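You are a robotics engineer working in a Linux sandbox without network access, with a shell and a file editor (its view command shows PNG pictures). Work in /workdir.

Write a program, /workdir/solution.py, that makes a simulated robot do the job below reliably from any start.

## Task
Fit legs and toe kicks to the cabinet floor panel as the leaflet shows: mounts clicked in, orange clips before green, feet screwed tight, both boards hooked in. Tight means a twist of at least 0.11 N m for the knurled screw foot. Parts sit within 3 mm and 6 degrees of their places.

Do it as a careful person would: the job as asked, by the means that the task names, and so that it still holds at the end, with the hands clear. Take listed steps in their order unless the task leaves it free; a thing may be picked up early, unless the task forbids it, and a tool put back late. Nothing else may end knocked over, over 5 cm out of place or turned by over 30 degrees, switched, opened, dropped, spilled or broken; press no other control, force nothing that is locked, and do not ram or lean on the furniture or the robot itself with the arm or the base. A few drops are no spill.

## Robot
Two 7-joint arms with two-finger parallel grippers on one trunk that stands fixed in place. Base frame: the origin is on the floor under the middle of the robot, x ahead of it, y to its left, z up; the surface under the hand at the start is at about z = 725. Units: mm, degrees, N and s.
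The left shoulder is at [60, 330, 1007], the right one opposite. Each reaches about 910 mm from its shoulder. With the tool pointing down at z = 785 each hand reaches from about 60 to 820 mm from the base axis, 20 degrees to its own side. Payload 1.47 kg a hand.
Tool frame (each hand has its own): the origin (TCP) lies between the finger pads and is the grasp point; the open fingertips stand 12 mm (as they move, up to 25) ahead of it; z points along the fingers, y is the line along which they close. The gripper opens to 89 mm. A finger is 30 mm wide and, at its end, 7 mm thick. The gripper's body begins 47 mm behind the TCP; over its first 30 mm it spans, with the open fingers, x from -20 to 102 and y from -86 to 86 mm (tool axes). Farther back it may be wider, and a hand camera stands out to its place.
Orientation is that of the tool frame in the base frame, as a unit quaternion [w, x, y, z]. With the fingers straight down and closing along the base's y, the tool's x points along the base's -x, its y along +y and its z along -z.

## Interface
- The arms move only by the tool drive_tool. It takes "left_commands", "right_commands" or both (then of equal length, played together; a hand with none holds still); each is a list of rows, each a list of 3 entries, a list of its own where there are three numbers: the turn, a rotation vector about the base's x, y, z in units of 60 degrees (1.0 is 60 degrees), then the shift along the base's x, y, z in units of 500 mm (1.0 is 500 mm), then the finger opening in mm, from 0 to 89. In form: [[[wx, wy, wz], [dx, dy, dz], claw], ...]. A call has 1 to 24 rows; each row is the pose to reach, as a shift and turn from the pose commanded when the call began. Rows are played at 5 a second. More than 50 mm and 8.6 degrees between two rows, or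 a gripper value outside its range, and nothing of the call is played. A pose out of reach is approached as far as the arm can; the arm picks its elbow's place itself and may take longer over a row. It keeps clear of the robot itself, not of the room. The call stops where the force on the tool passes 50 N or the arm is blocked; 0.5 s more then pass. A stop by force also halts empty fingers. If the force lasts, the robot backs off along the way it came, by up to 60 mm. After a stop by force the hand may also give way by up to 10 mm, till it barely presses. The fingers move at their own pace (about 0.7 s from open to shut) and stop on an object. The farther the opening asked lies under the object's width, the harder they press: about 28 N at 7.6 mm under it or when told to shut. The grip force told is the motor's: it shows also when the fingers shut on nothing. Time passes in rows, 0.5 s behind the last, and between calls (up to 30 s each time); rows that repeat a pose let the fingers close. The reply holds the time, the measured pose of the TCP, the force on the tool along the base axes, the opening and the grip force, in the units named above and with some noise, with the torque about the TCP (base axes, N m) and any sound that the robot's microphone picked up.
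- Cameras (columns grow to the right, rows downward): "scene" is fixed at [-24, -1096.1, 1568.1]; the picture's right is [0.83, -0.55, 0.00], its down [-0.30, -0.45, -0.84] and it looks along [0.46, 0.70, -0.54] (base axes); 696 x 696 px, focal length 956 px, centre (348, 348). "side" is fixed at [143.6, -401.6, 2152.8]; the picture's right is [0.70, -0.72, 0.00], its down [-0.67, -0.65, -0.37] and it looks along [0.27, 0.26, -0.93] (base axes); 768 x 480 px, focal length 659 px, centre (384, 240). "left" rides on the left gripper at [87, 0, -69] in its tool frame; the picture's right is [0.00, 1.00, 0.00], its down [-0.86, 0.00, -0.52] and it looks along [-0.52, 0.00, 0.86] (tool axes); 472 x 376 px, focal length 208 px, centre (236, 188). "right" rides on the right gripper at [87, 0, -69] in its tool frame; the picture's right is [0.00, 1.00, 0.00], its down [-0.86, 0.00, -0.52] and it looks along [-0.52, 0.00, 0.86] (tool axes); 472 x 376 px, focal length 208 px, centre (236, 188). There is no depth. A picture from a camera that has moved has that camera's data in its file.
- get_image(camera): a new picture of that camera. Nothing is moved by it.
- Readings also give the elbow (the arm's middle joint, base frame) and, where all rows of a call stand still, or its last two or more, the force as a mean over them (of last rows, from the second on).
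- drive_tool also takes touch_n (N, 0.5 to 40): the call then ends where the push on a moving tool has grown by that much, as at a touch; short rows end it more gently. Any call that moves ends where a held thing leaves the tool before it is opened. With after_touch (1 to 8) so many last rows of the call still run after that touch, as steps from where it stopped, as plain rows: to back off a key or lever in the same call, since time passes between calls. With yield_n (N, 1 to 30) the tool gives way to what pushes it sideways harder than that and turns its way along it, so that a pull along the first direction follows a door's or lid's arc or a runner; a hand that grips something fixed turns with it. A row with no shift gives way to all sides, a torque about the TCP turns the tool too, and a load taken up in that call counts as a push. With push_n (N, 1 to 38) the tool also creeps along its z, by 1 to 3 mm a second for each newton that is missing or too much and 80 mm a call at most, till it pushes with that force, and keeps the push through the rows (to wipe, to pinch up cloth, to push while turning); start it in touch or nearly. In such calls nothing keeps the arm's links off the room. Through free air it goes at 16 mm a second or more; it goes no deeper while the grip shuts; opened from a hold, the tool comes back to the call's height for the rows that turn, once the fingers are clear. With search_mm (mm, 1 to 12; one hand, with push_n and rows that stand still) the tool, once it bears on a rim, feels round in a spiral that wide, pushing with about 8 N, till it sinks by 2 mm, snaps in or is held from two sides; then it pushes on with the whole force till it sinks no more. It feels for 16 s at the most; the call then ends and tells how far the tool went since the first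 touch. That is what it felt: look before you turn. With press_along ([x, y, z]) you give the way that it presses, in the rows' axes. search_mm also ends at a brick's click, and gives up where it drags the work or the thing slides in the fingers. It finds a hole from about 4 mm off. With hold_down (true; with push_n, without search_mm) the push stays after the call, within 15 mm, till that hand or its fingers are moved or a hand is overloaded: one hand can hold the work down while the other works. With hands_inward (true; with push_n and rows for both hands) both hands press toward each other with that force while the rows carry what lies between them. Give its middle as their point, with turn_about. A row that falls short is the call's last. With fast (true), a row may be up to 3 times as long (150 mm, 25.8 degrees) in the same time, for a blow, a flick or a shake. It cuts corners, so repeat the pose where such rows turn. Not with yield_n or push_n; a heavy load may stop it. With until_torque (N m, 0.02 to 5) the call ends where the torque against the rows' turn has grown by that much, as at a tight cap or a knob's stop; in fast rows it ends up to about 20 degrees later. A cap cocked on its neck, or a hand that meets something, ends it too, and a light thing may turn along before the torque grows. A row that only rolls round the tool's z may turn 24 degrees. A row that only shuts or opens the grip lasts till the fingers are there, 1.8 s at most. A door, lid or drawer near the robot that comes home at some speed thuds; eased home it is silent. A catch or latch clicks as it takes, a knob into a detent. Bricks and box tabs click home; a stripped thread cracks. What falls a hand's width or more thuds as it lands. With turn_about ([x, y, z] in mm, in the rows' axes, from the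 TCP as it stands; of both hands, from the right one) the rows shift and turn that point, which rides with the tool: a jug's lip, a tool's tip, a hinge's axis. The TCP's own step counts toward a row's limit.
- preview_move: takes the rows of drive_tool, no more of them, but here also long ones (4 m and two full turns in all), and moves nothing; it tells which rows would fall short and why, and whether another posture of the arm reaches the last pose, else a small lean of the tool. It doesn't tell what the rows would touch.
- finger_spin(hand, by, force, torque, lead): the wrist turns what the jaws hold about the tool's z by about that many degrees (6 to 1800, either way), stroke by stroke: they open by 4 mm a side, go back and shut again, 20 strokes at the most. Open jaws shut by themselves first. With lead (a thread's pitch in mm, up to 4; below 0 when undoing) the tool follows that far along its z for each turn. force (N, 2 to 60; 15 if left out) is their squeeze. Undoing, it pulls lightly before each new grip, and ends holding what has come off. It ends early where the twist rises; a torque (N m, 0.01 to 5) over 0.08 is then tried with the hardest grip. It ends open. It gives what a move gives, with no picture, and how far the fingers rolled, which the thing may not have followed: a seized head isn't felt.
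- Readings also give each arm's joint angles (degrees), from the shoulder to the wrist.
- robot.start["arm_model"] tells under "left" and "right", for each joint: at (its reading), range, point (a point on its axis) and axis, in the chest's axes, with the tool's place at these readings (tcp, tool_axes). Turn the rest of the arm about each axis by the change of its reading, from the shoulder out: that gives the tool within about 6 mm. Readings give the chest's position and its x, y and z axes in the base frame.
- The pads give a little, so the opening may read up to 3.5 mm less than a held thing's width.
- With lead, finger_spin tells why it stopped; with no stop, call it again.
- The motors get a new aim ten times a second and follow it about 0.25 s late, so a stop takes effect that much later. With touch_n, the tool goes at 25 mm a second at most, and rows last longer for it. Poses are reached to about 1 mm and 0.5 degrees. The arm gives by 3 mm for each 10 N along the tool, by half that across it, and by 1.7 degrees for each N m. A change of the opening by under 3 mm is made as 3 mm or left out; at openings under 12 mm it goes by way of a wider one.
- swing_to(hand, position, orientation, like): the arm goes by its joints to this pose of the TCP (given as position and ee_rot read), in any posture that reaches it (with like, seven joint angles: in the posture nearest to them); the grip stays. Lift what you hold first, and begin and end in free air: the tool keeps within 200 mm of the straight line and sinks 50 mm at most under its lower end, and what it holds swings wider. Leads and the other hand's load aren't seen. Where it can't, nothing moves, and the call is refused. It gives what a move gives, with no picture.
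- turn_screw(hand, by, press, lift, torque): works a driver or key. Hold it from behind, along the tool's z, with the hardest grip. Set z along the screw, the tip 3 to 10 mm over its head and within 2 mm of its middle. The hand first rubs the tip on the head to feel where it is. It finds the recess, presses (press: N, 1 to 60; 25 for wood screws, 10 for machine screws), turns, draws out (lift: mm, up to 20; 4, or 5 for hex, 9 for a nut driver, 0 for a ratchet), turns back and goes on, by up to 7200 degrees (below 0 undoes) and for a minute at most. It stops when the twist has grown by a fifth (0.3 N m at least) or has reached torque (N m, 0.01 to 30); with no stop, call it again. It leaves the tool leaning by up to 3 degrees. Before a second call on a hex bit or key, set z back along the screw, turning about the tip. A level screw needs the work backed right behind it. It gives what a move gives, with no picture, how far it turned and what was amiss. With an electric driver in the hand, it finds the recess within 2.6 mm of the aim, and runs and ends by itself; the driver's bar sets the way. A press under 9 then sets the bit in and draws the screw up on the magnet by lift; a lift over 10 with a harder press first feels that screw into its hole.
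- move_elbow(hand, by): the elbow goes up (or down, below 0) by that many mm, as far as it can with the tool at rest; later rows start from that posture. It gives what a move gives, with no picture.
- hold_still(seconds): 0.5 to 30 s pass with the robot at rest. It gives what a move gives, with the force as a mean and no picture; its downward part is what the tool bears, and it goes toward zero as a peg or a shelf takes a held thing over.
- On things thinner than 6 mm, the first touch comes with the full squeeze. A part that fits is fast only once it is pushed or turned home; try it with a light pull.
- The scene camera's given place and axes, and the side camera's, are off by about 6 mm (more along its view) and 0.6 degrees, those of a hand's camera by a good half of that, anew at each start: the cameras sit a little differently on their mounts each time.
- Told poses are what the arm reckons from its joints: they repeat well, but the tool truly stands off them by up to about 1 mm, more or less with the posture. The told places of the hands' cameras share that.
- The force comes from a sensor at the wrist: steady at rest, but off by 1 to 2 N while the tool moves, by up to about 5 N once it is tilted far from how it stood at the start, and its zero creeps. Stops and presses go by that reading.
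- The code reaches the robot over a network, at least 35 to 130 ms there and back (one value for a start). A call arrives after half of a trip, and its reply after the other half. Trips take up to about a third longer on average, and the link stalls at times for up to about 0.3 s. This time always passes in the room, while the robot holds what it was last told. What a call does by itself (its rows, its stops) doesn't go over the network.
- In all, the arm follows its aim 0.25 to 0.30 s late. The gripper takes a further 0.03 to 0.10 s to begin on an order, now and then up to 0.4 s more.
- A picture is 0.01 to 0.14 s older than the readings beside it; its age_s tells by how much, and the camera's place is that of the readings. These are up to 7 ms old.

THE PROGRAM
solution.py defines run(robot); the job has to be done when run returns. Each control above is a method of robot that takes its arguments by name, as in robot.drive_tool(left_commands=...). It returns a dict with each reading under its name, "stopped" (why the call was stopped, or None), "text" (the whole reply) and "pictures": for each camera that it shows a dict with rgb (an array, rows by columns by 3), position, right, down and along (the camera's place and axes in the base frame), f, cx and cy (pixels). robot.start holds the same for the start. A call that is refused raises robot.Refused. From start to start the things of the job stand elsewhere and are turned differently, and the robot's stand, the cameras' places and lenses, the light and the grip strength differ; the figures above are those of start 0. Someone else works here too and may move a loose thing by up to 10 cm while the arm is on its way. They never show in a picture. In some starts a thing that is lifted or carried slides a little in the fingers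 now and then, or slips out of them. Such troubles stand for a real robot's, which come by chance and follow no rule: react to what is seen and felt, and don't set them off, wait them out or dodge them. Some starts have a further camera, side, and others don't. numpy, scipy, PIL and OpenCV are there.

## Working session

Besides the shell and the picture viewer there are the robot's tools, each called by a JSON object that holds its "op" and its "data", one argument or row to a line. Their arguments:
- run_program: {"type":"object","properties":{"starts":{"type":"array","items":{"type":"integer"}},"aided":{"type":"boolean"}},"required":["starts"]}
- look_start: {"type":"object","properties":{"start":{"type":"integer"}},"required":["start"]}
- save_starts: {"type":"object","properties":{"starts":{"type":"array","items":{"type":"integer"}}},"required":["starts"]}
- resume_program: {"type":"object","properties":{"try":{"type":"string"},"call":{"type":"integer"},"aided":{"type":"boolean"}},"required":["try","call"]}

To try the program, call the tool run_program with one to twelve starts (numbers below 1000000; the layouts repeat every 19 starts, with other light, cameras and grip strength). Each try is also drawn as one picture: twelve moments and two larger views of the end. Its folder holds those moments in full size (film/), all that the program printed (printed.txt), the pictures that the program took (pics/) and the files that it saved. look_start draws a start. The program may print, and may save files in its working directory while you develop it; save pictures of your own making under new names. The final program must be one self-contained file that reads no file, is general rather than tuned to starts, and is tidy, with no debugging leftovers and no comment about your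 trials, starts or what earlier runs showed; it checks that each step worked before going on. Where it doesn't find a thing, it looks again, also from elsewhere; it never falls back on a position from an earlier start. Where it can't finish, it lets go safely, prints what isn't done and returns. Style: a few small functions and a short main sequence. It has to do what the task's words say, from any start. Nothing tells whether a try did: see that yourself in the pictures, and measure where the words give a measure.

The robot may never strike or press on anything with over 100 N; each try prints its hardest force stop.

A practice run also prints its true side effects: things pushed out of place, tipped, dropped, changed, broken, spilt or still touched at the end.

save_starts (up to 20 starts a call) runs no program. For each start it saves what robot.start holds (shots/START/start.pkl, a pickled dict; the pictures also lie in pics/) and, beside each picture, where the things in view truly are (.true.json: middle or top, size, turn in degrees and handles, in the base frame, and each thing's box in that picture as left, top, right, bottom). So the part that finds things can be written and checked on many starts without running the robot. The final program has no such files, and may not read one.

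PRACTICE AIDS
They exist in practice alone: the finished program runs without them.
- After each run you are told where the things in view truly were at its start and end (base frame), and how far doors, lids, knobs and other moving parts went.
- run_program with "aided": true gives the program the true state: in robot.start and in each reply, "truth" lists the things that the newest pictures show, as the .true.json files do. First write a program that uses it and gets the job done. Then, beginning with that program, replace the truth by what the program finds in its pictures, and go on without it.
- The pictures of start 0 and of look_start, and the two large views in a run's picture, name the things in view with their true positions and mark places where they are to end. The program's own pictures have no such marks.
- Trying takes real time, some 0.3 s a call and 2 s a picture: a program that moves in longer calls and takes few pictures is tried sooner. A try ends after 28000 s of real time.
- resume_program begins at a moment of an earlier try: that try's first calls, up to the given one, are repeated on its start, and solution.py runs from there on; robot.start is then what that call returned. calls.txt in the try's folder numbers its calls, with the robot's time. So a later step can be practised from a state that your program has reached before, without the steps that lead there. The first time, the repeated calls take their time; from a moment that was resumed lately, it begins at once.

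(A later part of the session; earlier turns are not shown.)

```bash
cd /workdir; cat src/c_view.py src/d_find.py
```

```text
# ---------------------------------------------------------------- seeing

class View:
    """A picture, the pose of its camera, and the bodies known to stand in it."""

    def __init__(self, picture, screens):
        self.light = (picture['rgb'].astype('f4') / 255) ** 2.2 + .002
        self.grey = np.full(3, np.median(self.light[..., 1]))
        self.focal, self.centre = picture['f'], np.array([picture['cx'], picture['cy']]) - .5
        self.camera, self.screens = at(*picture['position']), screens
        self.camera[:3, :3] = Rotation.from_matrix(np.transpose([picture[k] for k in ('right', 'down', 'along')])).as_matrix()

    def pixels(self, points):
        """Of points in the camera's frame."""
        return self.focal * points[..., :2] / np.maximum(points[..., 2:], 1) + self.centre

    def sample(self, pixels):
        return np.maximum(cv2.remap(self.light, pixels.astype('f4'), None, cv2.INTER_CUBIC, borderMode=cv2.BORDER_REPLICATE), .002)

    def light_at(self, points):
        return self.sample(self.pixels(apply(inv(self.camera), points)))

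    def shows(self, colour, light):
        red, green, blue = np.moveaxis(np.log(light / self.grey), -1, 0)
        plain = np.maximum(np.abs(red - blue), np.abs(red - green))
        return {'black': (plain < .4) & (green < -.3), 'white': (plain < .25) & (green > 0),
                'orange': (red - green > .6) & (red - blue > 1.3), 'green': (green - red > .3) & (green - blue > .2),
                'wood': (red - blue > .2) & (green > .3)}[colour]

    def sees(self, points, bodies=()):
        pixels = self.pixels(apply(inv(self.camera), points))
        seen = (np.abs(pixels - self.centre) < self.centre - 3).all(1)
        for body in [*self.screens, *bodies]:
            seen[seen] = ~body.hides(self.camera[:3, 3], points[seen])
        return seen

    def profiles(self, edges, relative, radius):
        """For edges at a pose in the camera's frame: their pixels, their normals, and at half-pixel steps along
        each normal the contrast of the picture's edges, and how far beside that step they lie."""
        pixels = self.pixels(apply(relative, edges[:, :3]))
        along = self.pixels(apply(relative, edges[:, :3] + .1 * edges[:, 3:])) - pixels
        along /= norm(along, axis=1)[:, None] + 1e-9
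        normals, steps = along[:, ::-1] * [1, -1], np.arange(-radius - 1, radius + 1.1, .5)
        light = sum(self.sample((pixels + k * along)[:, None] + steps[:, None] * normals[:, None]) for k in (-1, 0, 1)) / 3
        contrast = 100 * norm(light[:, 2:] - light[:, :-2], axis=2) / light.mean((1, 2))[:, None] ** .7
        left, middle, right = contrast[:, :-2], contrast[:, 1:-1], contrast[:, 2:]
        beside = (left - right) / np.minimum(4 * (left + right - 2 * middle), -1e-6)
        return pixels, normals, middle * (middle >= left) * (middle > right), beside

    def match(self, edges, relative, radius):
        """The picture's nearest strong edge across each model edge: normal, offset along it, and whether one is there."""
        pixels, normals, peaks, beside = self.profiles(edges, relative, radius)
        steps = np.arange(-radius, radius + .1, .5)
        peaks = peaks * np.exp(-(steps / radius) ** 2)
        best = np.arange(len(edges)), peaks.argmax(1)
        return normals, (pixels * normals).sum(1) + steps[best[1]] + beside[best], peaks[best] > 6


def adjust(sightings, relative, spread, radii):
    """The parameters x, near zero within their spread, that lay each (view, edges) at relative(x, view) on its picture."""
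    spread = np.array(spread, float)
    free, x = np.diag(spread)[spread > 0], np.zeros(len(spread))
    for radius in radii:
        matches = [view.match(edges, relative(x, view), radius) for view, edges in sightings]

        def misses(x):
            return np.concatenate([((view.pixels(apply(relative(x, view), edges[:, :3])) * normals).sum(1) - offsets)[found]
                                   for (view, edges), (normals, offsets, found) in zip(sightings, matches)])
        miss, step = misses(x), np.zeros(len(free))
        slopes = np.transpose([(misses(x + 1e-4 * axis) - miss) / 1e-4 for axis in free])
        for _ in range(5):
            weighted = slopes.T / (1 + ((miss + slopes @ step) / max(.3, radius / 4)) ** 2)
            step = -np.linalg.solve(weighted @ slopes + np.eye(len(free)), weighted @ miss + x[spread > 0] / spread[spread > 0])
        x = x + step @ free
    return x


def plan_view(views, bodies, colour, grid):
    """What the views agree on over a level grid of points: the direction of edges (doubled angle), and that colour."""
    total, count, coarse = 0, .5, grid[::4, ::4]
    for view in views:
        seen = view.sees(coarse.reshape(-1, 3), bodies).reshape(coarse.shape[:2]).astype('f4')
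        seen = cv2.resize(cv2.erode(seen, np.ones((2, 2))), grid.shape[1::-1])[..., None]
        light = view.light_at(grid)
        gx, gy = (cv2.Sobel(light ** .3, -1, k, 1 - k, scale=5) for k in (1, 0))
        xx, yy, xy = (cv2.transform(product, np.ones((1, 3))) for product in (gx * gx, gy * gy, gx * gy))
        total = total + seen * np.dstack([(xx - yy) / (xx + yy + 1), 2 * xy / (xx + yy + 1), view.shows(colour, light)])
        count = count + seen
    return cv2.GaussianBlur(total / count, (0, 0), .7)


# ---------------------------------------------------------------- finding things

def rim(body):
    """The edges by which a body is known from above."""
    edges = body.edges
    if body.kind == 'leaflet':
        return edges[body.shape.edges[:, 0] < .1]
    return edges[(edges[:, 2] - edges[:, 2].min() > .7 * np.ptp(edges[:, 2])) & (np.abs(edges[:, 5]) < .5)]


def face(body):
    """Points of a body that show its colour from above."""
    if body.kind == 'leaflet':
        return apply(body.pose, body.shape.edges[:, :3] * [0, .98, 1])
    points = body.skin(3)
    points = points[points[:, 2] > np.percentile(points[:, 2], 97) - 1]
    return points[::1 + len(points) // 300]


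def sightings(edges, views, bodies):
    found = [(view, edges[view.sees(edges[:, :3], bodies)]) for view in views]
    return [(view, seen) for view, seen in found if len(seen) > 8]


def offset(edges, views, bodies, frame, spread, radii):
    """The shift and turn that lays these edges on the pictures; spread is the doubt about them in that frame."""
    def moved(x):
        return frame @ rigid(x[:3], x[3:]) @ inv(frame)
    seen = sightings(edges, views, bodies)
    return moved(adjust(seen, lambda x, view: inv(view.camera) @ moved(x), spread, radii)) if seen else np.eye(4)


def refined(body, views, bodies, radii=(4, 3, 2, 2)):
    """A copy of a resting body, moved to where the pictures show it."""
    spread = 5, 5, 2 * ('board' in body.kind and len(views) > 1), 0, 0, 5
    return Body(body.kind, offset(rim(body), views, [*bodies, body], at(*body.middle), spread, radii) @ body.pose)


def evidence(body, views, bodies):
    """How well the pictures bear out a body's rim, along and across, and its colour: 0 to 1, or nan if too little shows."""
    edges, points, hits, along, tints = rim(body), face(body), [], [], []
    for view, seen in sightings(edges, views, [*bodies, body]):
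        normals, places, found = view.match(seen, inv(view.camera), 2)
        hits += list(found & (np.abs((view.pixels(apply(inv(view.camera), seen[:, :3])) * normals).sum(1) - places) < .9))
        along += list(np.abs(seen[:, 3:] @ edges[0, 3:]) > .7)
        tints += list(view.shows(KINDS[body.kind][1], view.light_at(points[None]))[0, view.sees(points, bodies)])
    hits, along = np.array(hits, bool), np.array(along, bool)
    if len(hits) < .3 * len(edges) or min(sum(along), sum(~along)) < 6:
        return np.full(3, np.nan)
    return np.array([*(sum(hits[way]) / (3 + sum(way)) for way in (along, ~along)), 2 * sum(tints) / (1 + len(tints))])


def slide(view, body, frame):
    """How far a held body has slid along z and x of that frame and turned about its y, if it clearly has."""
    def moved(x, z, turn):
        return frame @ rigid((x, 0, z), (0, turn, 0)) @ inv(frame)
    trials, scores = np.mgrid[-6:6.1:.5, -2:2, -20:20.1].reshape(3, -1).T, []
    for depth in range(0, 33, 4):
        edges = Body(body.kind, moved(0, -depth, 0) @ body.pose).edges
        edges, camera = edges[view.sees(Body(body.kind, body.pose).edges[:, :3])], inv(view.camera)
        pixels, normals, peaks, _ = view.profiles(edges, camera, 30)
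        peaks = cv2.GaussianBlur(np.minimum(peaks / 12, 1).astype('f4'), (7, 1), 1.5)
        slopes = [((view.pixels(apply(camera @ moved(*axis), edges[:, :3])) - pixels) * normals).sum(1) for axis in np.eye(3)]
        scores.append(peaks[np.arange(len(edges)), np.clip(60.5 + 2 * trials @ slopes, 0, 120).astype(int)].mean(1))
    trials = np.vstack([trials - [0, depth, 0] for depth in range(0, 33, 4)])
    scores = np.concatenate(scores) / (1 + (trials[:, 0] / 14) ** 2 + (trials[:, 2] / 35) ** 2)
    near = norm(trials, axis=1) < 2.3
    log('slide', body.kind, trials[scores.argmax()], round(3.7 * scores.max(), 2), trials[np.argmax(scores * near)], round(3.7 * scores[near].max(), 2), '!!' * int(scores.max() > 1.15 * scores[near].max()))  #dbg
    return moved(*trials[np.argmax(scores)]) if scores.max() > 1.15 * scores[near].max() else np.eye(4)


def candidates(model, views, bodies, centre, reach, count, yaws=None):
    """Copies of a body that rests over the origin, moved to where its rim and colour suit the pictures best."""
    edges, tinted = rim(model), face(model)
    points = np.r_[edges[:, :3], tinted]
    radius, (heights, level) = norm(points[:, :2], axis=1).max(), np.unique(points[:, 2].round(), return_inverse=True)
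    pitch = 2 if radius < 100 else 4
    pad = int(radius / pitch) + 2
    xs, ys = np.meshgrid(*[centre[k] + pitch * np.arange(-(reach[k] // pitch) - pad, reach[k] // pitch + pad + 1.) for k in (0, 1)])
    tall = [body for body in bodies if 'board' in body.kind]
    field = np.dstack([plan_view(views, tall, KINDS[model.kind][1], np.dstack([xs, ys, 0 * xs + z])) for z in heights])
    best, turn = -1, 0
    for yaw in np.arange(*(yaws or (0, model.shape.period + .1)), np.degrees(1.5 * pitch / radius)):
        column, row = (apply(at(yaw=yaw), points)[:, :2] / pitch + pad).round().astype(int).T
        tx, ty, tz = apply(at(yaw=yaw), edges[:, 3:]).T
        template = np.zeros((2 * pad + 1, 2 * pad + 1, len(heights), 3), 'f4')
        np.add.at(template, (row, column, level), np.r_[np.c_[ty * ty - tx * tx, -2 * tx * ty, 0 * tz] / len(edges),
                                                        np.tile([0, 0, .4 / len(tinted)], (len(tinted), 1))])
        score = cv2.matchTemplate(field, template.reshape(*template.shape[:2], -1), cv2.TM_CCORR)
        best, turn = np.maximum(best, score), np.where(score > best, yaw, turn)
    for body in bodies:
        cells = ((body.skin(2)[:, 1::-1] - [ys[pad, 0], xs[0, pad]]) / pitch).round().astype(int)
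        best[tuple(cells[((cells >= 0) & (cells < best.shape)).all(1)].T)] = -1
    for _ in range(count):
        row, column = np.unravel_index(best.argmax(), best.shape)
        cv2.circle(best, (int(column), int(row)), 20 // pitch, -1, -1)
        for flip in {0, 180 * (model.shape.period == 360 and not yaws)}:
            yield Body(model.kind, at(xs[0, column + pad], ys[row + pad, 0], 0, turn[row, column] + flip) @ model.pose)


def overlap(a, b):
    return b.shape.contains(apply(inv(b.pose), np.r_[a.skin(8), [a.middle]])).any() or norm(a.middle - b.middle) < 25


def find(model, count, views, bodies, centre, reach, yaws=None, least=.45):
    """Up to count bodies like the model, within reach (x, y) of that centre and clear of the known bodies."""
    trials = [refined(body, views, bodies) for body in candidates(model, views, bodies, centre, reach, count + 4, yaws)]
    found, scores = [], np.nan_to_num([evidence(body, views, bodies).min() for body in trials])
    log('find', model.kind, [(round(scores[i], 2), *trials[i].pose[:2, 3].round()) for i in np.argsort(-scores)[:count + 2]])  #dbg
    for index in np.argsort(-scores):
        if scores[index] > least and not any(overlap(trials[index], other) for other in [*bodies, *found]):
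            found.append(trials[index])
    return found[:count]
```

```bash
cd /workdir; cat src/e_hand.py src/f_bench.py
```

```text
# ---------------------------------------------------------------- one arm

class Hand:
    """An arm with its gripper and camera. Rows count from the pose last commanded, which is kept as aim."""

    def __init__(self, robot, side):
        self.robot, self.side, self.reply = robot, side, robot.start
        self.shoulder = np.add(robot.start['chest position'], robot.start['arm_model'][side]['point'][1])
        self.aim, self.opening, self.parked = self.pose, OPEN, False
        self.held = None  # a body in the tool's frame
        self.camera_error, self.cast = np.eye(4), np.ones(3)

    def read(self, name):
        return np.array(self.reply[f'{self.side}_{name}'])

    @property
    def pose(self):
        pose = at(*self.read('position'))
        pose[:3, :3] = Rotation.from_quat(np.roll(self.read('ee_rot'), -1)).as_matrix()
        return pose

    @property
    def skin(self):
        return np.r_[hand_skin(int(self.read('opening'))), self.held.skin(10)] if self.held else hand_skin(self.opening)

    def bearing(self, pose):
        """The direction from the shoulder to the wrist, and how far the hand is twisted from it."""
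        direction = heading(apply(pose, np.array([0, 0, -WRIST])) - self.shoulder)
        return direction, (heading(pose[:3, 1]) - direction + 270) % 360 - 180

    def stretch(self, pose):
        """The distance that upper arm and forearm have to span."""
        x, y, z = (self.shoulder - pose[:3, 3]) @ pose[:3, :3]
        return np.hypot(z + WRIST, np.hypot(x, y) - 76)

    def reaches(self, pose, limit=630):
        return 260 < self.stretch(pose) < limit and abs(self.bearing(pose)[1]) < 135

    def between(self, start, goal, step=42, bow=0):
        """Poses up to goal. The wrist goes straight, or bows toward the robot, and never twists through its stop."""
        spin = sum(self.bearing(goal)) - sum(self.bearing(start))
        first, last = start @ at(z=-WRIST), goal @ at(z=-WRIST)
        last[:3, :3] = at(yaw=-spin)[:3, :3] @ last[:3, :3]

        def pose(share):
            wrist = part_way(first, last, share)
            wrist[:3, :3] = at(yaw=share * spin)[:3, :3] @ wrist[:3, :3]
            return at(x=-bow * np.sin(np.pi * share)) @ wrist @ at(z=WRIST)
        steps = [inv(pose(share)) @ pose(share + .1) for share in np.arange(0, .95, .1)]
        count = int(10 * max(max(norm(s[:3, 3]) / step, norm(turn_of(s)) / 7.5) for s in steps)) + 1
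        return [pose((k + 1) / count) for k in range(count)]

    def rows(self, poses):
        rows, turn = [], np.zeros(3)
        for pose in poses:
            short = turn_of(pose @ inv(self.aim))
            turn = min(short, short * (1 - 360 / max(norm(short), 1)), key=lambda t: norm(t - turn) + (norm(short) < 1) * norm(t))
            rows.append([list(turn / 60), list((pose - self.aim)[:3, 3] / 500), float(self.opening)])
        return {f'{self.side}_commands': rows}

    def can_follow(self, poses):
        return 'would fall short' not in self.robot.preview_move(**self.rows(poses))['text']

    def drive(self, poses, **options):
        """Plays the poses. Tells whether they ran to their end."""
        self.parked = False
        for first in range(0, len(poses), 24):
            self.reply = self.robot.drive_tool(**self.rows(poses[first:first + 24]), **options)
            self.aim = self.pose if self.reply['stopped'] or 'push_n' in options else poses[first:first + 24][-1]
            log_call(self, len(poses), options)  #dbg
            if self.reply['stopped']:
                return False
        return True

    def move(self, poses, **options):
        """Plays poses that lie in free air."""
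        arrived, miss = self.drive(poses, **options), inv(self.aim) @ self.pose
        off = max(norm(miss[:3, 3]), 1.5 * norm(turn_of(miss)))
        self.aim = part_way(self.aim, self.pose, .35 if off < 1.5 else 1)
        if not arrived or off > 15:
            raise Mishap(f'the {self.side} hand was held up')

    def glide(self, goal, step=42):
        self.move(self.between(self.aim, goal, step))

    def lower(self, goal, force, step=5):
        """Goes slowly toward goal till it touches something. Tells how far above goal it ended."""
        self.drive(self.between(self.aim, goal, step), touch_n=force)
        return self.pose[2, 3] - goal[2, 3]

    def grip(self, opening):
        self.opening = opening
        self.drive([self.aim])

    def rest(self):
        self.reply = self.robot.hold_still(seconds=.5)

    def swing(self, pose, joints):
        turn = np.roll(Rotation.from_matrix(pose[:3, :3]).as_quat(), 1)
        self.reply = self.robot.swing_to(hand=self.side, position=pose[:3, 3].tolist(), orientation=turn.tolist(), like=list(joints))
        self.aim = self.pose
        log_call(self, 0, 'swing')  #dbg

    def park(self):
        home = at(450, 1.4 * self.shoulder[1], TABLE + 275) @ tool(0, 15)
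        if self.aim[2, 3] < home[2, 3] - 30:
            self.glide(home)
        if not self.parked:
            self.swing(home, [0, 0, 0, 115, 0, 60, 0])
        self.parked = True

    def look(self):
        self.rest()
        screens = [Body(int(self.read('opening')), self.pose)]
        view = View(self.robot.get_image(camera=self.side)['pictures'][self.side],
                    screens + ([Body(self.held.kind, self.pose @ self.held.pose)] if self.held else []))
        view.hand = self
        return self.corrected(view, self.camera_error, self.cast)

    @staticmethod
    def corrected(view, camera_error, cast):
        view.camera, view.grey = view.camera @ camera_error, view.grey * cast
        return view


# ---------------------------------------------------------------- the bench

class Bench:
    """Both hands, and all that is known to stand on the bench."""

    def __init__(self, robot):
        self.hands = [Hand(robot, 'left'), Hand(robot, 'right')]
        self.panel, self.fixtures, self.loose = None, [], []
        self.filled = {}  # for each filled slot, its part's pose on the panel

    @property
    def work(self):
        return [self.panel, *(Body(slot.kind, self.panel.pose @ pose) for slot, pose in self.filled.items())]

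    @property
    def bodies(self):
        return [*self.work, *self.fixtures, *self.loose]

    @property
    def ceiling(self):
        """The height above which only the leaflet is in the way."""
        return max(TABLE + 105, *(body.skin(50)[:, 2].max() for body in self.work)) + 22

    def use(self, hand):
        for other in without(self.hands, hand):
            other.park()

    def missing(self, kind):
        wanted = [slot for slot in SLOTS if slot.kind == kind and slot not in self.filled]
        return len(wanted) - sum(body.kind == kind for body in [*self.loose, *(hand.held for hand in self.hands if hand.held)])


def views_from(bench, hand, stations):
    """Pictures from high stations (x, y, yaw, tilt); one that is out of reach is drawn in toward the shoulder."""
    bench.use(hand)
    views = []
    for x, y, yaw, tilt in stations:
        place = np.array([x, y, TABLE + 255.])
        poses = [at(*place + share * (hand.shoulder - place)) @ tool(yaw, tilt) for share in np.arange(0, .4, .02)]
        for pose in list(filter(hand.reaches, poses))[:1]:
            hand.glide(pose)
            views.append(hand.look())
    return views


def find_panel(bench):
    views = []
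    for x, y, tilt in (520, 130, 20), (620, 260, 30), (420, 260, 10):
        for hand, sign in zip(bench.hands, (1, -1)):
            views += views_from(bench, hand, [(x, sign * y, 0, tilt)])
        for panel in find(Body('panel', at(z=TABLE)), 1, views, [], (620, 0), (220, 350), (-40, 40), least=.15):
            return panel, views
    raise Mishap('the panel was not found')


def calibrate(bench, views):
    """Finds, from pictures of the bare panel, its place and how each hand's camera sits and tints."""
    panel, nudge = bench.panel, lambda x: rigid(x[:3], x[3:])

    def error(x, hand):
        return nudge(x[6 * bench.hands.index(hand):][:6])

    def moved(x):
        return panel.pose @ nudge(x[12:]) @ inv(panel.pose)
    x = adjust(sightings(rim(panel), views, [panel]), lambda x, view: inv(view.camera @ error(x, view.hand)) @ moved(x),
               [4, 4, 4, .4, .4, .4] * 2 + [10, 10, 0, 0, 0, 3], (8, 8, 6, 4, 3, 2, 2))
    panel.pose = moved(x) @ panel.pose
    for hand in bench.hands:
        own, points = [view for view in views if view.hand is hand], face(panel)
        light = np.vstack([view.light_at(points[None])[0, view.sees(points)] for view in own])
        hand.camera_error, hand.cast = error(x, hand), np.median(light / light[:, 1:2], 0) / [1.2, 1, .78]
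        for view in own:
            hand.corrected(view, hand.camera_error, hand.cast)
    log('calibrate', x.round(2), panel.pose[:3, 3].round(1), [hand.cast.round(2) for hand in bench.hands])  #dbg


def tour(bench, stations):
    """Pictures by each hand over its own half of the bench; the stations count from the panel, for the left half."""
    x0, y0 = bench.panel.pose[:2, 3]
    return [view for hand, sign in zip(bench.hands, (1, -1)) for view in
            views_from(bench, hand, [(x0 + x, y0 + sign * y, sign * yaw, tilt) for x, y, yaw, tilt in stations])]


TOURS = [[(-190, 400, 0, 15), (-60, 400, 0, 20), (70, 400, 0, 30), (70, 150, 0, 30), (-60, 150, 0, 20), (-190, 150, 0, 15)],
         [(-150, 480, 0, 15), (40, 480, 0, 35), (40, 290, 0, 35), (-150, 290, 0, 15), (-150, 40, 0, 15), (40, 40, 0, 35)],
         [(-120, 330, 90, 10), (30, 330, 70, 20), (30, 220, -70, 20), (-120, 220, -90, 10)]]


def find_parts(bench, views):
    centre = bench.panel.pose[:2, 3] + [50, -20]
    for kind in KINDS:
        if bench.missing(kind):
            bench.loose += find(Body(kind, at(z=TABLE)), bench.missing(kind), views, bench.bodies, centre, (290, 530))


def find_fixtures(bench, views):
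    x, y = bench.panel.pose[:2, 3]
    leaflet = next(candidates(Body('leaflet', rigid((0, 0, TABLE), (0, 30, 0))), views, [], (x + 230, y), (130, 200), 1, (-20, 20)))
    stands = find(Body('stand', at(z=TABLE)), 2, views, bench.bodies, (x, y), (150, 500), least=.55)
    stands += [Body('stand', raised(body.pose, TABLE - body.pose[2, 3])) for body in bench.loose if body.pose[2, 3] > TABLE + 2]
    return [refined(leaflet, views, bench.loose), *stands, Body('next bay', at(x, y + 505, TABLE))]


def find_all(bench, views):
    """Finds the loose parts and the fixtures in these pictures, and takes more while parts are missing."""
    find_parts(bench, views)
    bench.fixtures = find_fixtures(bench, views)
    for stations in TOURS[1:]:
        if any(map(bench.missing, KINDS)):
            views += tour(bench, stations)
            find_parts(bench, views)
    log_bench(bench)  #dbg


def survey(bench):
    """Finds the panel and everything round it."""
    for hand in bench.hands:
        hand.park()
    bench.panel, views = find_panel(bench)
    views += tour(bench, [(-40, 20, 50, 20), (-60, 20, -120, 0)]) + tour(bench, TOURS[0])
    save(views, 'survey')  #dbg
    calibrate(bench, views)
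    find_all(bench, views)
```

```bash
cd /workdir; cat src/g_plan.py
```

```text
# ---------------------------------------------------------------- planning

class Relief:
    """The height of these bodies over a millimetre grid, each grown by a margin."""

    def __init__(self, bodies, margin):
        points, self.heights = np.vstack([body.skin(2) for body in bodies]), np.full((1100, 1700), TABLE, 'f4')
        np.maximum.at(self.heights, self.cells(points), (points[:, 2] + margin - 2).astype('f4'))
        self.heights = cv2.dilate(self.heights, cv2.getStructuringElement(cv2.MORPH_ELLIPSE, (2 * margin + 1,) * 2))

    def cells(self, points):
        return tuple(np.clip(points[:, :2] + [-149.5, 850.5], 0, np.subtract(self.heights.shape, 1)).astype(int).T)

    def clear(self, pose, points):
        """Whether the points can come straight down to that pose."""
        points = apply(pose, points)
        return (points[:, 2] > self.heights[self.cells(points)] - .01).all()


@dataclass(eq=False)
class Grasp:
    """The TCP's pose in a part's frame. Only a firm grasp serves for fitting the part."""
    pose: np.ndarray
    width: float
    tilt: float
    cost: float
    firm: bool

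    @property
    def opening(self):
        return int(self.width) + 10


CLIP_GRIPS = [((0, 180), 40, (0, 0), (3, 14), 0), ((0, 180), 40, (0, 0), (6, 14), .5),
              ((90, 270), 64.6, (12.3, 0), (3, 14), 1), ((90, 270), 64.6, (12.3, 0), (6, 14), 1.5),
              ((45, 225), 56.6, (-3, -3), (3, 14), 5), ((135, 315), 56.6, (-3, 3), (3, 14), 5)]
BOARD_GRIPS = [((0, 180), 12, (0, 0), (62, 100), 0), ((0, 180), 12, (0, 0), (76, 100), .7)]
GRIPS = {  # the hand's yaws, the width, the middle, the heights between which the pads bear, and the cost
    'mount': [(range(0, 360, 90), 40, (0, 0), (8.5, 30), 0), (range(45, 360, 90), 56.6, (0, 0), (8.5, 30), 5)],
    'leg': [(range(0, 360, 90), 30, (0, 0), (34, 60), 0), (range(0, 360, 90), 30, (0, 0), (50, 75), .7),
            (range(0, 360, 15), 16, (0, 0), (77.5, 95), 3)],
    'orange clip': CLIP_GRIPS,
    'green clip': CLIP_GRIPS,
    'foot': [(range(0, 360, 15), 47, (0, 0), (21, 37), 0)],
    'long board': BOARD_GRIPS,
    'short board': BOARD_GRIPS,
}


def grasp_pose(tilt, width, heights):
    """The pose at which the pads reach down to the lower height and bear evenly about the z axis."""
    pad = apply(tool(0, tilt), Shape(box(30, 1, np.array([-22, 0]) + finger_reach(width)), 1000).skin(1))
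    lift = heights[0] - pad[:, 2].min()
    return at(-pad[pad[:, 2] + lift < heights[1], 0].mean(), 0, lift) @ tool(0, tilt)


@cache
def grasps(kind):
    found = []
    for (yaws, width, middle, heights, cost), tilt in itertools.product(GRIPS[kind], range(-20, 61, 10)):
        first = grasp_pose(tilt, width, heights)
        for yaw in yaws:
            grasp = Grasp(at(*middle, yaw=yaw) @ first, width, tilt, cost + abs(tilt) / (40 if tilt > 0 else 10), cost < 3)
            if not KINDS[kind][0].contains(apply(grasp.pose, hand_skin(grasp.opening))).any():
                found.append(grasp)
    return found


def strain(hand, pose, opening, lift, reliefs):
    """What it costs to take the hand down to this pose from that much higher; infinite if it cannot be done."""
    stretch = max(hand.stretch(pose), hand.stretch(raised(pose, lift)))
    if stretch > 645 or not hand.reaches(pose, 645) or not reliefs[0].clear(pose, hand_skin(opening)):
        return np.inf
    return (hand.bearing(pose)[1] / 130) ** 2 + max(0, stretch - 625) / 6 + 2 * (not reliefs[1].clear(pose, hand_skin(opening)))


def holds(bench, pose, choices, reliefs):
    """The cost of each (hand, grasp) that can hold a part at this pose."""
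    lift = bench.ceiling - pose[2, 3]
    costs = {(hand, grasp): strain(hand, pose @ grasp.pose, grasp.opening, lift, reliefs) for hand, grasp in choices}
    return {choice: cost for choice, cost in costs.items() if cost < np.inf}


def reliefs_of(bodies):
    return Relief(bodies, 3), Relief(bodies, 8)


@dataclass(eq=False)
class Move:
    """A part carried to a goal: into its slot, with that turn about the seat, or else onto the table."""
    cost: float
    hand: Hand
    grasp: Grasp
    part: Body
    goal: np.ndarray
    turn: object = None


def spots(bench, kind, bodies):
    """Free places on the table, beside the panel, for a part of this kind."""
    relief, (x0, y0) = Relief(bodies, 22), bench.panel.pose[:2, 3]
    poses = [at(x0 + x, y0 + side * y, TABLE, yaw) for x in range(-130, 100, 55) for y in range(215, 400, 45)
             for side in (1, -1) for yaw in range(0, KINDS[kind][0].period or 1, 45)]
    skin = KINDS[kind][0].skin(12)
    return [pose for pose in poses if relief.clear(pose, skin) and apply(pose, skin)[:, 0].min() > x0 - 175]


def pickups(bench, part, bodies):
    choices = itertools.product(bench.hands, grasps(part.kind))
    return {choice: cost + choice[1].cost for choice, cost in holds(bench, part.pose, choices, reliefs_of(without(bodies, part))).items()}


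def cheapest(costs, count):
    return dict(sorted(costs.items(), key=lambda item: item[1])[:count])


def set_downs(bench, part, picks, onward=None):
    """Moves of a part to the table; with onward (costs by hand and grasp), only to where one of these can take it up."""
    bodies = without(bench.bodies, part)
    reliefs, moves = reliefs_of(bodies), []
    for spot in spots(bench, part.kind, bodies):
        later = [cost + onward[choice] for choice, cost in holds(bench, spot, onward, reliefs).items()] if onward else [0]
        if later:
            moves += [Move(4 + picks[choice] + cost + min(later) + apart(spot, part.pose) / 500, *choice, part, spot)
                      for choice, cost in holds(bench, spot, cheapest(picks, 12), reliefs).items()]
    return moves


def fittings(bench, slot):
    """For each (hand, grasp) that can fill the slot, its cost and its turn about the seat."""
    choices = [(hand, grasp) for hand in bench.hands for grasp in grasps(slot.kind) if grasp.firm]
    reliefs, found, period = reliefs_of(bench.bodies), {}, KINDS[slot.kind][0].period or 30
    for turn in range(0, 360, period):
        for choice, cost in holds(bench, bench.panel.pose @ slot.seat @ at(yaw=turn), choices, reliefs).items():
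            found[choice] = min(found.get(choice, (np.inf, 0)), (cost + (choice[1].tilt / 16) ** 2, turn))
    return found


def clearings(bench, parts):
    """Moves that take away a neighbour which keeps the hands from one of these parts."""
    return [move for part in parts for other in without(bench.loose, part)
            if apart(part.pose, other.pose) < 330 and pickups(bench, part, without(bench.bodies, other))
            for move in set_downs(bench, other, pickups(bench, other, bench.bodies))
            if apart(move.goal, part.pose) > max(220, apart(other.pose, part.pose) + 60)]


def plan(bench, slot):
    """The moves that bring a part into this slot or nearer to it, best first."""
    parts, fits = [part for part in bench.loose if part.kind == slot.kind], fittings(bench, slot)
    picks = {part: pickups(bench, part, bench.bodies) for part in parts}
    moves = [Move(cost + fits[choice][0], *choice, part, bench.panel.pose @ slot.seat @ at(yaw=fits[choice][1]), fits[choice][1])
             for part in parts for choice, cost in picks[part].items() if choice in fits]
    if fits and all(move.cost > 8 for move in moves):
        onward = cheapest({choice: cost + choice[1].cost for choice, (cost, _) in fits.items()}, 24)
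        moves += [move for part in parts if picks[part] for move in set_downs(bench, part, picks[part], onward)]
    return sorted(moves or clearings(bench, parts), key=lambda move: move.cost)


def aloft(bench, pose, points, least=-np.inf):
    """That pose, raised (by least at least) till the lowest of its points just clears everything."""
    return raised(pose, max(least, bench.ceiling - apply(pose, points)[:, 2].min()))


def route(bench, hand, goal):
    """Poses that lead the raised hand to above goal, round the leaflet if need be."""
    relief, points, step = Relief(bench.fixtures, 8), hand.skin, 22 if hand.held else 42
    paths = [[aloft(bench, pose, points, 0) for pose in hand.between(hand.aim, aloft(bench, goal, points), step, bow)]
             for bow in (0, 50, 100, 160)]
    return min(paths, key=lambda path: sum(not relief.clear(pose, points) for pose in path))


def feasible(bench, move):
    """Asks the robot whether the arm can do the whole move."""
    hand, take, leave = move.hand, move.part.pose @ move.grasp.pose, move.goal @ move.grasp.pose
    over_take, over_leave = (raised(pose @ move.grasp.pose, bench.ceiling - pose[2, 3]) for pose in (move.part.pose, move.goal))
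    first, second = hand.between(hand.aim, over_take), hand.between(over_take, over_leave)
    bench.use(hand)
    return hand.can_follow([*first[:-1:4], over_take, take, over_take, *second[:-1:4], over_leave, leave][-24:])
```

```bash
cd /workdir; cat src/h_act.py src/z_debug.py
```

```text
# ---------------------------------------------------------------- looking closely

def trueness(bench, view):
    """Notes where the work stands now. Returns what is left: the error of this view's height and lean."""
    edges = np.vstack([body.edges for body in bench.work])
    seen = offset(edges, [view], bench.bodies, bench.panel.pose, (5, 5, 1, .3, .3, 2), (8, 6, 4, 3, 2, 2)) @ bench.panel.pose
    log('panel', six(inv(bench.panel.pose) @ seen))  #dbg
    bench.panel.pose = at(*seen[:2, 3], TABLE, heading(seen[:3, 0]))
    return seen @ inv(bench.panel.pose)


def check_held(hand, view):
    """Notes how the part sits in the fingers."""
    part, frame = view.screens[1], at(*hand.pose[:3, 3], heading(hand.pose[:3, 1]) - 90)
    part.pose = slide(view, part, frame) @ part.pose
    shift = offset(part.edges, [view], [], frame, (2, .7, .05, .2, .3, .3), (3, 2, 2))
    log('held', six(inv(frame) @ shift @ frame))  #dbg
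    part.pose = shift @ part.pose
    hand.held.pose = inv(hand.pose) @ part.pose


def seated_pose(bench, slot, move):
    """Takes a picture of the held part and of what takes it. Returns the hand's pose with the part in its seat."""
    view = move.hand.look()
    save([view], 'seat', slot=SLOTS.index(slot), turn=move.turn, pose=move.hand.pose, held=move.hand.held.pose, panel=bench.panel.pose)  #dbg
    check_held(move.hand, view)
    error = trueness(bench, view)
    view.camera = inv(error) @ view.camera
    part = Body(slot.kind, bench.panel.pose @ slot.seat @ at(yaw=move.turn))
    edges = np.vstack([body.edges for body in bench.work if body.kind == slot.host])
    near = norm(edges[:, :2] - part.pose[:2, 3], axis=1) < norm(part.shape.high[:2]) + 20
    near &= edges[:, 2] > edges[near, 2].max() - 25
    play = offset(edges[near], [view], bench.bodies, at(*edges[near, :3].mean(0)), (.5, .5, 0, 0, 0, .5), (3, 2, 2))
    log('host', six(inv(part.pose) @ play @ part.pose))  #dbg
    return error @ play @ part.pose @ inv(move.hand.held.pose)


def check_around(bench, view, place):
    """Makes sure that the loose things near a place still stand where they were seen."""
    for body in bench.loose:
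        if apart(body.pose, place) < 200:
            others = without(bench.bodies, body)
            now = refined(body, [view], others)
            score = evidence(now, [view], others)
            log('around', body.kind, body.pose[:2, 3].round(), six(inv(body.pose) @ now.pose)[[0, 1, 5]], score.round(2), '*' * int(apart(body.pose, place) < 3))  #dbg
            if score[:2].mean() < .3:
                raise Mishap(f'a {body.kind} has been moved')


# ---------------------------------------------------------------- handling parts

def rise(bench, hand):
    goal = aloft(bench, hand.aim, hand.skin, 0)
    if goal[2, 3] > hand.aim[2, 3] + 2:
        hand.glide(goal, 20)


def travel(bench, hand, goal):
    bench.use(hand)
    rise(bench, hand)
    hand.move(route(bench, hand, goal))


def check_grip(hand, grasp):
    if abs(hand.read('opening') - grasp.width) > 4:
        raise Mishap('the part is not in the fingers')


def take_hold(hand, grasp):
    hand.grip(0)
    check_grip(hand, grasp)


def pick(bench, move):
    hand, part = move.hand, move.part
    hand.opening = move.grasp.opening
    travel(bench, hand, part.pose @ move.grasp.pose)
    for height in np.ptp(part.skin(50)[:, 2]) + 10, 0:
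        view = hand.look()
        save([view], 'pick', part=(part.kind, part.pose))  #dbg
        check_around(bench, view, part.pose)
        part.pose = refined(part, [view], without(bench.bodies, part)).pose
        goal = part.pose @ move.grasp.pose
        hand.glide(raised(goal, hand.aim[2, 3] - goal[2, 3]))
        if hand.lower(raised(goal, min(height, hand.aim[2, 3] - goal[2, 3])), 5) > 2.5:
            raise Mishap(f'something lies in the way to a {part.kind}')
    take_hold(hand, move.grasp)
    bench.loose.remove(part)
    hand.held = Body(part.kind, inv(move.grasp.pose))
    log('picked', six(inv(goal) @ hand.pose))  #dbg
    rise(bench, hand)


def let_go(bench, move):
    """Opens the fingers, drops whatever push the arm still has, and rises."""
    hand = move.hand
    hand.grip(move.grasp.opening)
    hand.held = None
    hand.swing(raised(hand.pose, 4), hand.read('joint angles'))
    rise(bench, hand)


def set_down(bench, move):
    hand = move.hand
    travel(bench, hand, move.goal @ inv(hand.held.pose))
    view = hand.look()
    check_held(hand, view)
    check_around(bench, view, move.goal)
    goal = move.goal @ inv(hand.held.pose)
    hand.glide(aloft(bench, goal, hand.skin))
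    if not 1 < hand.lower(raised(goal, -12), 4) < 35:
        raise Mishap(f'the {move.part.kind} did not come down on the table')
    log('SETDOWN', round(hand.pose[2, 3] - goal[2, 3], 1))  #dbg
    bench.loose.append(Body(move.part.kind, move.goal))
    let_go(bench, move)


def sink(bench, slot, move):
    """Lowers the part into its seat. Where it meets a rim, it is lifted and aimed anew, a little wider each time."""
    hand = move.hand
    for attempt in range(16):
        beside = .3 * max(0, attempt - 1) ** .5 * np.array([np.cos(2.4 * attempt), np.sin(2.4 * attempt)])
        seated = at(*beside) @ seated_pose(bench, slot, move)
        hand.glide(raised(seated, max(hand.aim[2, 3] - seated[2, 3], slot.rims[0] + 4 if attempt == 0 else 0)), 5)
        height = hand.lower(raised(seated, -3), 6, 2.6) - 3
        log('PECK', slot.kind, attempt, 'IN' if height < 3.5 else 'out', round(height, 1), six(inv(seated) @ raised(hand.pose, -height))[[0, 1, 3, 4, 5]], hand.side, move.grasp.tilt)  #dbg
        check_grip(hand, move.grasp)
        if height < 3.5:
            return
        if height > slot.rims[0] - 4:
            hand.held.pose = inv(hand.pose) @ raised(hand.pose @ hand.held.pose, slot.rims[0] - height)
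        hand.glide(raised(hand.aim, 6), 5)
    raise Mishap(f'the {slot.kind} would not go in')


def click(hand):
    for force in 26, 30, 34:
        hand.drive([hand.aim] * 12, push_n=force, yield_n=2, press_along=[0, 0, -1])
        if 'snap' in (hand.reply.get('heard') or ''):
            return
    raise Mishap('the mount did not click in')


def insert(bench, slot, move):
    hand = move.hand
    travel(bench, hand, move.goal @ inv(hand.held.pose))
    seated = seated_pose(bench, slot, move)
    hand.glide(aloft(bench, seated, hand.skin))
    if hand.lower(raised(seated, slot.rims[0] + 7), 5) > 2:
        hand.glide(raised(hand.aim, 7))
    sink(bench, slot, move)
    if slot.kind == 'mount':
        click(hand)
    bench.filled[slot] = slot.seat
    let_go(bench, move)
    view = hand.look()
    save([view], 'after', slot=SLOTS.index(slot))  #dbg
    trueness(bench, view)
    *others, part = bench.work
    now = refined(part, [view], others)
    log('AFTER', slot.kind, six(inv(part.pose) @ now.pose), evidence(now, [view], others).round(2))  #dbg


# ---------------------------------------------------------------- screwing a foot tight

def strokes(bench, slot):
    """The runs of poses (in the foot's frame) through which a hand can turn this foot clockwise, best first."""
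    foot, found = bench.panel.pose @ bench.filled[slot], []
    reliefs = reliefs_of([body for body in bench.bodies if apart(body.pose, foot) > 5])
    for hand, grasp in itertools.product(bench.hands, {grasp.tilt: grasp for grasp in grasps('foot') if grasp.tilt >= 0}.values()):
        facing = heading(foot[:3, 3] - hand.shoulder) - heading((foot @ grasp.pose)[:3, 1]) - 90
        poses = [at(z=PITCH * (yaw - 120) / 360, yaw=facing + yaw) @ grasp.pose for yaw in range(120, -121, -8)]
        for fits, run in itertools.groupby(poses, lambda pose: strain(hand, foot @ pose, grasp.opening, 25, reliefs) < 2):
            run = list(run)
            if fits and len(run) > 4:
                found.append((hand, grasp, run))
    return sorted(found, key=lambda entry: entry[1].tilt / 3 - len(entry[2]))


def turn_foot(hand, grasp, foot, poses):
    """One stroke. Returns the index of the pose that it got to, and the twist (N m) that the fingers then let go of."""
    def twist():
        return (hand.read('wrist_torque') + np.cross(hand.pose[:3, 3] - foot[:3, 3], hand.read('wrist_force')) / 1000)[2]
    take_hold(hand, grasp)
    hand.drive([foot @ pose for pose in poses[1:]], until_torque=.1)
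    reached, held = np.argmin([norm(turn_of(inv(foot @ pose) @ hand.pose)) for pose in poses]), twist()
    hand.grip(grasp.opening)
    return reached, held - twist()


def tighten(bench, slot):
    foot = bench.panel.pose @ bench.filled[slot]
    for hand, grasp, poses in strokes(bench, slot):
        bench.use(hand)
        if hand.can_follow([*hand.between(hand.aim, foot @ poses[0])[::4], *(foot @ pose for pose in poses[::3])]):
            break
    else:
        raise Mishap('no hand can turn the foot')
    log('SWEEP', hand.side, grasp.tilt, 8 * len(poses) - 8, 0)  #dbg
    hand.opening = grasp.opening
    travel(bench, hand, foot @ poses[0])
    error = trueness(bench, hand.look())
    foot = error @ bench.panel.pose @ bench.filled[slot]
    hand.glide(aloft(bench, foot @ poses[0], hand.skin))
    if hand.lower(foot @ poses[0], 5) > 2.5:
        raise Mishap('something lies in the way to the foot')
    for _ in range(80):
        reached, twist = turn_foot(hand, grasp, foot, poses)
        foot, bench.filled[slot] = (raised(pose, poses[reached][2, 3] - poses[0][2, 3]) for pose in (foot, bench.filled[slot]))
        log('STROKE', reached * 8, round(bench.filled[slot][2, 3], 1), round(twist, 3))  #dbg
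        if twist > TIGHT:
            bench.filled[slot] = raised(slot.seat, -THREAD)
            return rise(bench, hand)
        if bench.filled[slot][2, 3] < slot.seat[2, 3] - THREAD - 5:
            break
        hand.move([foot @ pose for pose in poses[:max(reached, 1):2][::-1]], fast=True)
    raise Mishap('the foot does not get tight')


# ---------------------------------------------------------------- the job

def resurvey(bench):
    """Finds everything anew."""
    views = tour(bench, TOURS[0])
    edges = np.vstack([body.edges for body in bench.work])
    bench.panel.pose = offset(edges, views, bench.work, bench.panel.pose, (9, 9, 0, 0, 0, 4), (12, 8, 6, 4, 3, 2)) @ bench.panel.pose
    bench.loose, bench.fixtures = [], []
    find_all(bench, views)
    save(views, 'resurveyall')  #dbg
    assert not any(map(bench.missing, KINDS)), 'LOST ' + str([k for k in KINDS if bench.missing(k)])  #dbg


def recover(bench, move):
    """Frees the hands, looks at everything anew, and sets down what is still held."""
    for hand in bench.hands:
        hand.rest()
        if not hand.held or hand.read('opening') < 5:
            hand.held = None
            hand.grip(max(hand.opening, min(OPEN, int(hand.read('opening')) + 10)))
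        hand.swing(raised(hand.pose, 4), hand.read('joint angles'))
        rise(bench, hand)
    resurvey(bench)
    if move and move.hand.held:
        set_down(bench, min(set_downs(bench, move.part, {(move.hand, move.grasp): 0}), key=lambda move: move.cost))


def fill(bench, slot):
    """Brings a part into the slot, by way of the table if need be, and makes it fast."""
    move, troubled = None, False
    for _ in range(10):
        try:
            if troubled:
                recover(bench, move)
            troubled = False
            if slot not in bench.filled:
                move = next((move for move in plan(bench, slot)[:30] if feasible(bench, move)), None)
                if not move:
                    raise Mishap(f'no {slot.kind} can be reached')
                log('MOVE', SLOTS.index(slot), move.part.kind, brief(move.part.pose), move.hand.side, move.grasp.tilt, move.grasp.width, move.turn, round(move.cost, 1))  #dbg
                pick(bench, move)
                if move.turn is None:
                    set_down(bench, move)
                    continue
                insert(bench, slot, move)
            if slot.kind == 'foot':
                save_state(bench)  #dbg
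                tighten(bench, slot)
            save_state(bench)  #dbg
            return
        except Mishap as mishap:
            log('MISHAP', mishap)  #dbg
            print('!', mishap, LOG['n'])  #dbg
            troubled = True
            LOG['mishaps'] = LOG.get('mishaps', 0) + 1  #dbg
            if LOG['mishaps'] > MISHAPS: raise  #dbg
    raise Mishap(f'a {slot.kind} could not be fitted')


def run(robot):
    bench = Bench(robot)
    survey(bench)
    for slot in SLOTS:
        fill(bench, slot)
    for hand in bench.hands:
        hand.park()


import pickle, time, traceback, copy
np.set_printoptions(linewidth=250, suppress=True, legacy='1.25')
MISHAPS = 5
LOG = {'n': 0, 't': 0, 'file': None, 'saves': 0, 't0': time.time()}


def log(*words):
    if LOG['file'] is None:
        LOG['file'] = open('log.txt', 'w')
    print(f"{LOG['n']:4d} {LOG['t']:6.1f}", *words, file=LOG['file'], flush=True)


def brief(pose):
    return np.r_[pose[:3, 3], heading(pose[:3, 0]), np.degrees(np.arccos(np.clip(pose[2, 2], -1, 1)))].round(1)


def six(pose):
    return np.r_[pose[:3, 3], turn_of(pose)].round(2)


def log_call(hand, count, options):
    r = hand.reply
    log('   .', hand.side[0], count, options or '', hand.read('position'), 'F', hand.read('wrist_force'), 'T', hand.read('wrist_torque'), 'o', hand.read('opening'),
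        'q', hand.read('joint angles').round().astype(int), (r['stopped'] or '')[:60], r.get('heard') or '', *[k for k in r if 'reach' in k])


def log_bench(bench):
    for b in bench.bodies:
        log('body', b.kind, brief(b.pose), b.middle.round())
    save_state(bench)


def save_state(bench):
    hands = [{k: v for k, v in h.__dict__.items() if k not in ('robot', 'reply', 'held')} | {'held': h.held and (h.held.kind, h.held.pose)} for h in bench.hands]
    pack = lambda bodies: [(b.kind, b.pose) for b in bodies]
    pickle.dump(dict(hands=hands, panel=bench.panel.pose, fixtures=pack(bench.fixtures), loose=pack(bench.loose),
                     filled={SLOTS.index(s): p for s, p in bench.filled.items()}), open(f"state{LOG['n']:04d}.pkl", 'wb'))


def load_state(bench, state):
    for h, d in zip(bench.hands, state['hands']):
        h.__dict__.update(d)
        h.held = d['held'] and Body(*d['held'])
    bench.panel, bench.filled = Body('panel', state['panel']), {SLOTS[i]: p for i, p in state['filled'].items()}
    bench.fixtures, bench.loose = ([Body(*b) for b in state[k]] for k in ('fixtures', 'loose'))


def save(views, tag, **more):
    rows = [dict(rgb=(255 * (v.light - .002).clip(0) ** (1 / 2.2)).round().astype('u1'), side=v.hand.side, focal=v.focal, centre=v.centre, camera=v.camera, grey=v.grey,
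                 screens=[(b.kind, b.pose) for b in v.screens]) for v in views]
    pickle.dump(dict(views=rows, **more), open(f"{tag}{LOG['n']:04d}.pkl", 'wb'))


class Counted:
    def __init__(self, robot):
        self.robot, self.start, self.Refused = robot, robot.start, robot.Refused

    def __getattr__(self, name):
        def call(**arguments):
            reply = getattr(self.robot, name)(**arguments)
            LOG['n'] += 1
            LOG['t'] = reply.get('time_s', LOG['t'])
            if name == 'preview_move' and 'fall short' in reply['text']:
                log('preview', reply['text'][:200].replace('\n', ' '))
            return reply
        return call


def debug_run(robot, main):
    try:
        main(Counted(robot))
    except Exception:
        log(traceback.format_exc())
        print(traceback.format_exc().splitlines()[-1])
    log('end', 'real', round(time.time() - LOG['t0']), 'cpu', round(time.process_time()))
```

```bash
cd /workdir; python3 build.py; cat build.py lg.sh res.py v1.py; tail -20 solution.py; ls runs | tail -5; df -h /workdir | tail -1
```

```text
1247 lines
import glob,sys,re
# build.py [extra.py | final]
arg=sys.argv[1] if len(sys.argv)>1 else None
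parts=[open(f).read() for f in sorted(glob.glob('/workdir/src/*.py')) if not(arg=='final' and 'debug' in f)]
s=''.join(parts)
if arg=='final': s=''.join(l for l in s.splitlines(True) if not l.rstrip().endswith('#dbg'))
else:
    if arg: s+='\n\n'+open(arg).read()
    s+='\n\nmain = run\n\n\ndef run(robot):\n    debug_run(robot, main)\n'
compile(s,'solution.py','exec')
open('/workdir/solution.py','w').write(s);print(len(s.splitlines()),'lines')
# lg.sh run from to [pattern to drop]
awk -v a=$2 -v b=$3 '$1>=a && $1<=b' runs/$1*/log.txt | grep -v " find \| body ${4:+\|$4}" | sed "s/ q \[[^]]*\]//; s/  */ /g; s/{'push_n': \([0-9]*\)[^}]*}/push\1/; s/{'touch_n': \([0-9]*\)}/touch\1/; s/stopped in row \([0-9]*\) ([a-z ]*)/STOP\1/; s/the force on the tool changed.*/touch/; s/\[ /[/g; s/ \]/]/g" | cut -c1-150
# res.py RUN STATE_N [body]  -> builds solution.py that goes on from that saved state
import sys,glob,base64,os
run,n=sys.argv[1],int(sys.argv[2])
d=open(glob.glob(f'/workdir/runs/{run}*/state{n:04d}.pkl')[0],'rb').read()
body=open(sys.argv[3]).read() if len(sys.argv)>3 else '''    for slot in SLOTS:
        if slot not in bench.filled or slot.kind=='foot' and bench.filled[slot][2,3]>95.01: fill(bench, slot)
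    for hand in bench.hands: hand.park()
'''
open('/tmp/res_x.py','w').write(f'''def run(robot):
    import base64
    robot.start = dict(robot.start)
    robot.start.setdefault('arm_model', {{s: dict(point=[0, [60, y, 0]]) for s, y in (('left', 330), ('right', -330))}})
    bench=Bench(robot);load_state(bench,pickle.loads(base64.b64decode({base64.b64encode(d)!r})));LOG['n']={n}
{body}''')
os.system('python3 /workdir/build.py /tmp/res_x.py')
from dev import *
# v1.py run n n n: pictures at insertion with the model laid over
run=glob.glob(f'runs/{sys.argv[1]}*')[0];ims=[]
for n in sys.argv[2:]:
    V,d=views_of(glob.glob(f'{run}/*[a-z]{int(n):04d}.pkl')[0] if 0 else [f for f in glob.glob(f'{run}/*{int(n):04d}.pkl') if 'state' not in f][0]);v=V[0]
    items=[]
    if len(v.screens)>1:
        e=v.screens[1].edges;items.append((e[v.sees(e[:,:3])],(0,255,0)))
    if 'part' in d: b=Body(*d['part']);items.append((rim(b),(0,255,0)))
    ims.append(overlay(v,items,zoom=bool(items) and 'part' not in d,size=400))
mont(ims,cols=3,scale=1)
            if name == 'preview_move' and 'fall short' in reply['text']:
                log('preview', reply['text'][:200].replace('\n', ' '))
            return reply
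        return call


def debug_run(robot, main):
    try:
        main(Counted(robot))
    except Exception:
        log(traceback.format_exc())
        print(traceback.format_exc().splitlines()[-1])
    log('end', 'real', round(time.time() - LOG['t0']), 'cpu', round(time.process_time()))


main = run


def run(robot):
    debug_run(robot, main)
017_start73
017_start74
017_start75
017_start76
018_start0
/dev/vda        252G  2.8G   79G   4% /
```

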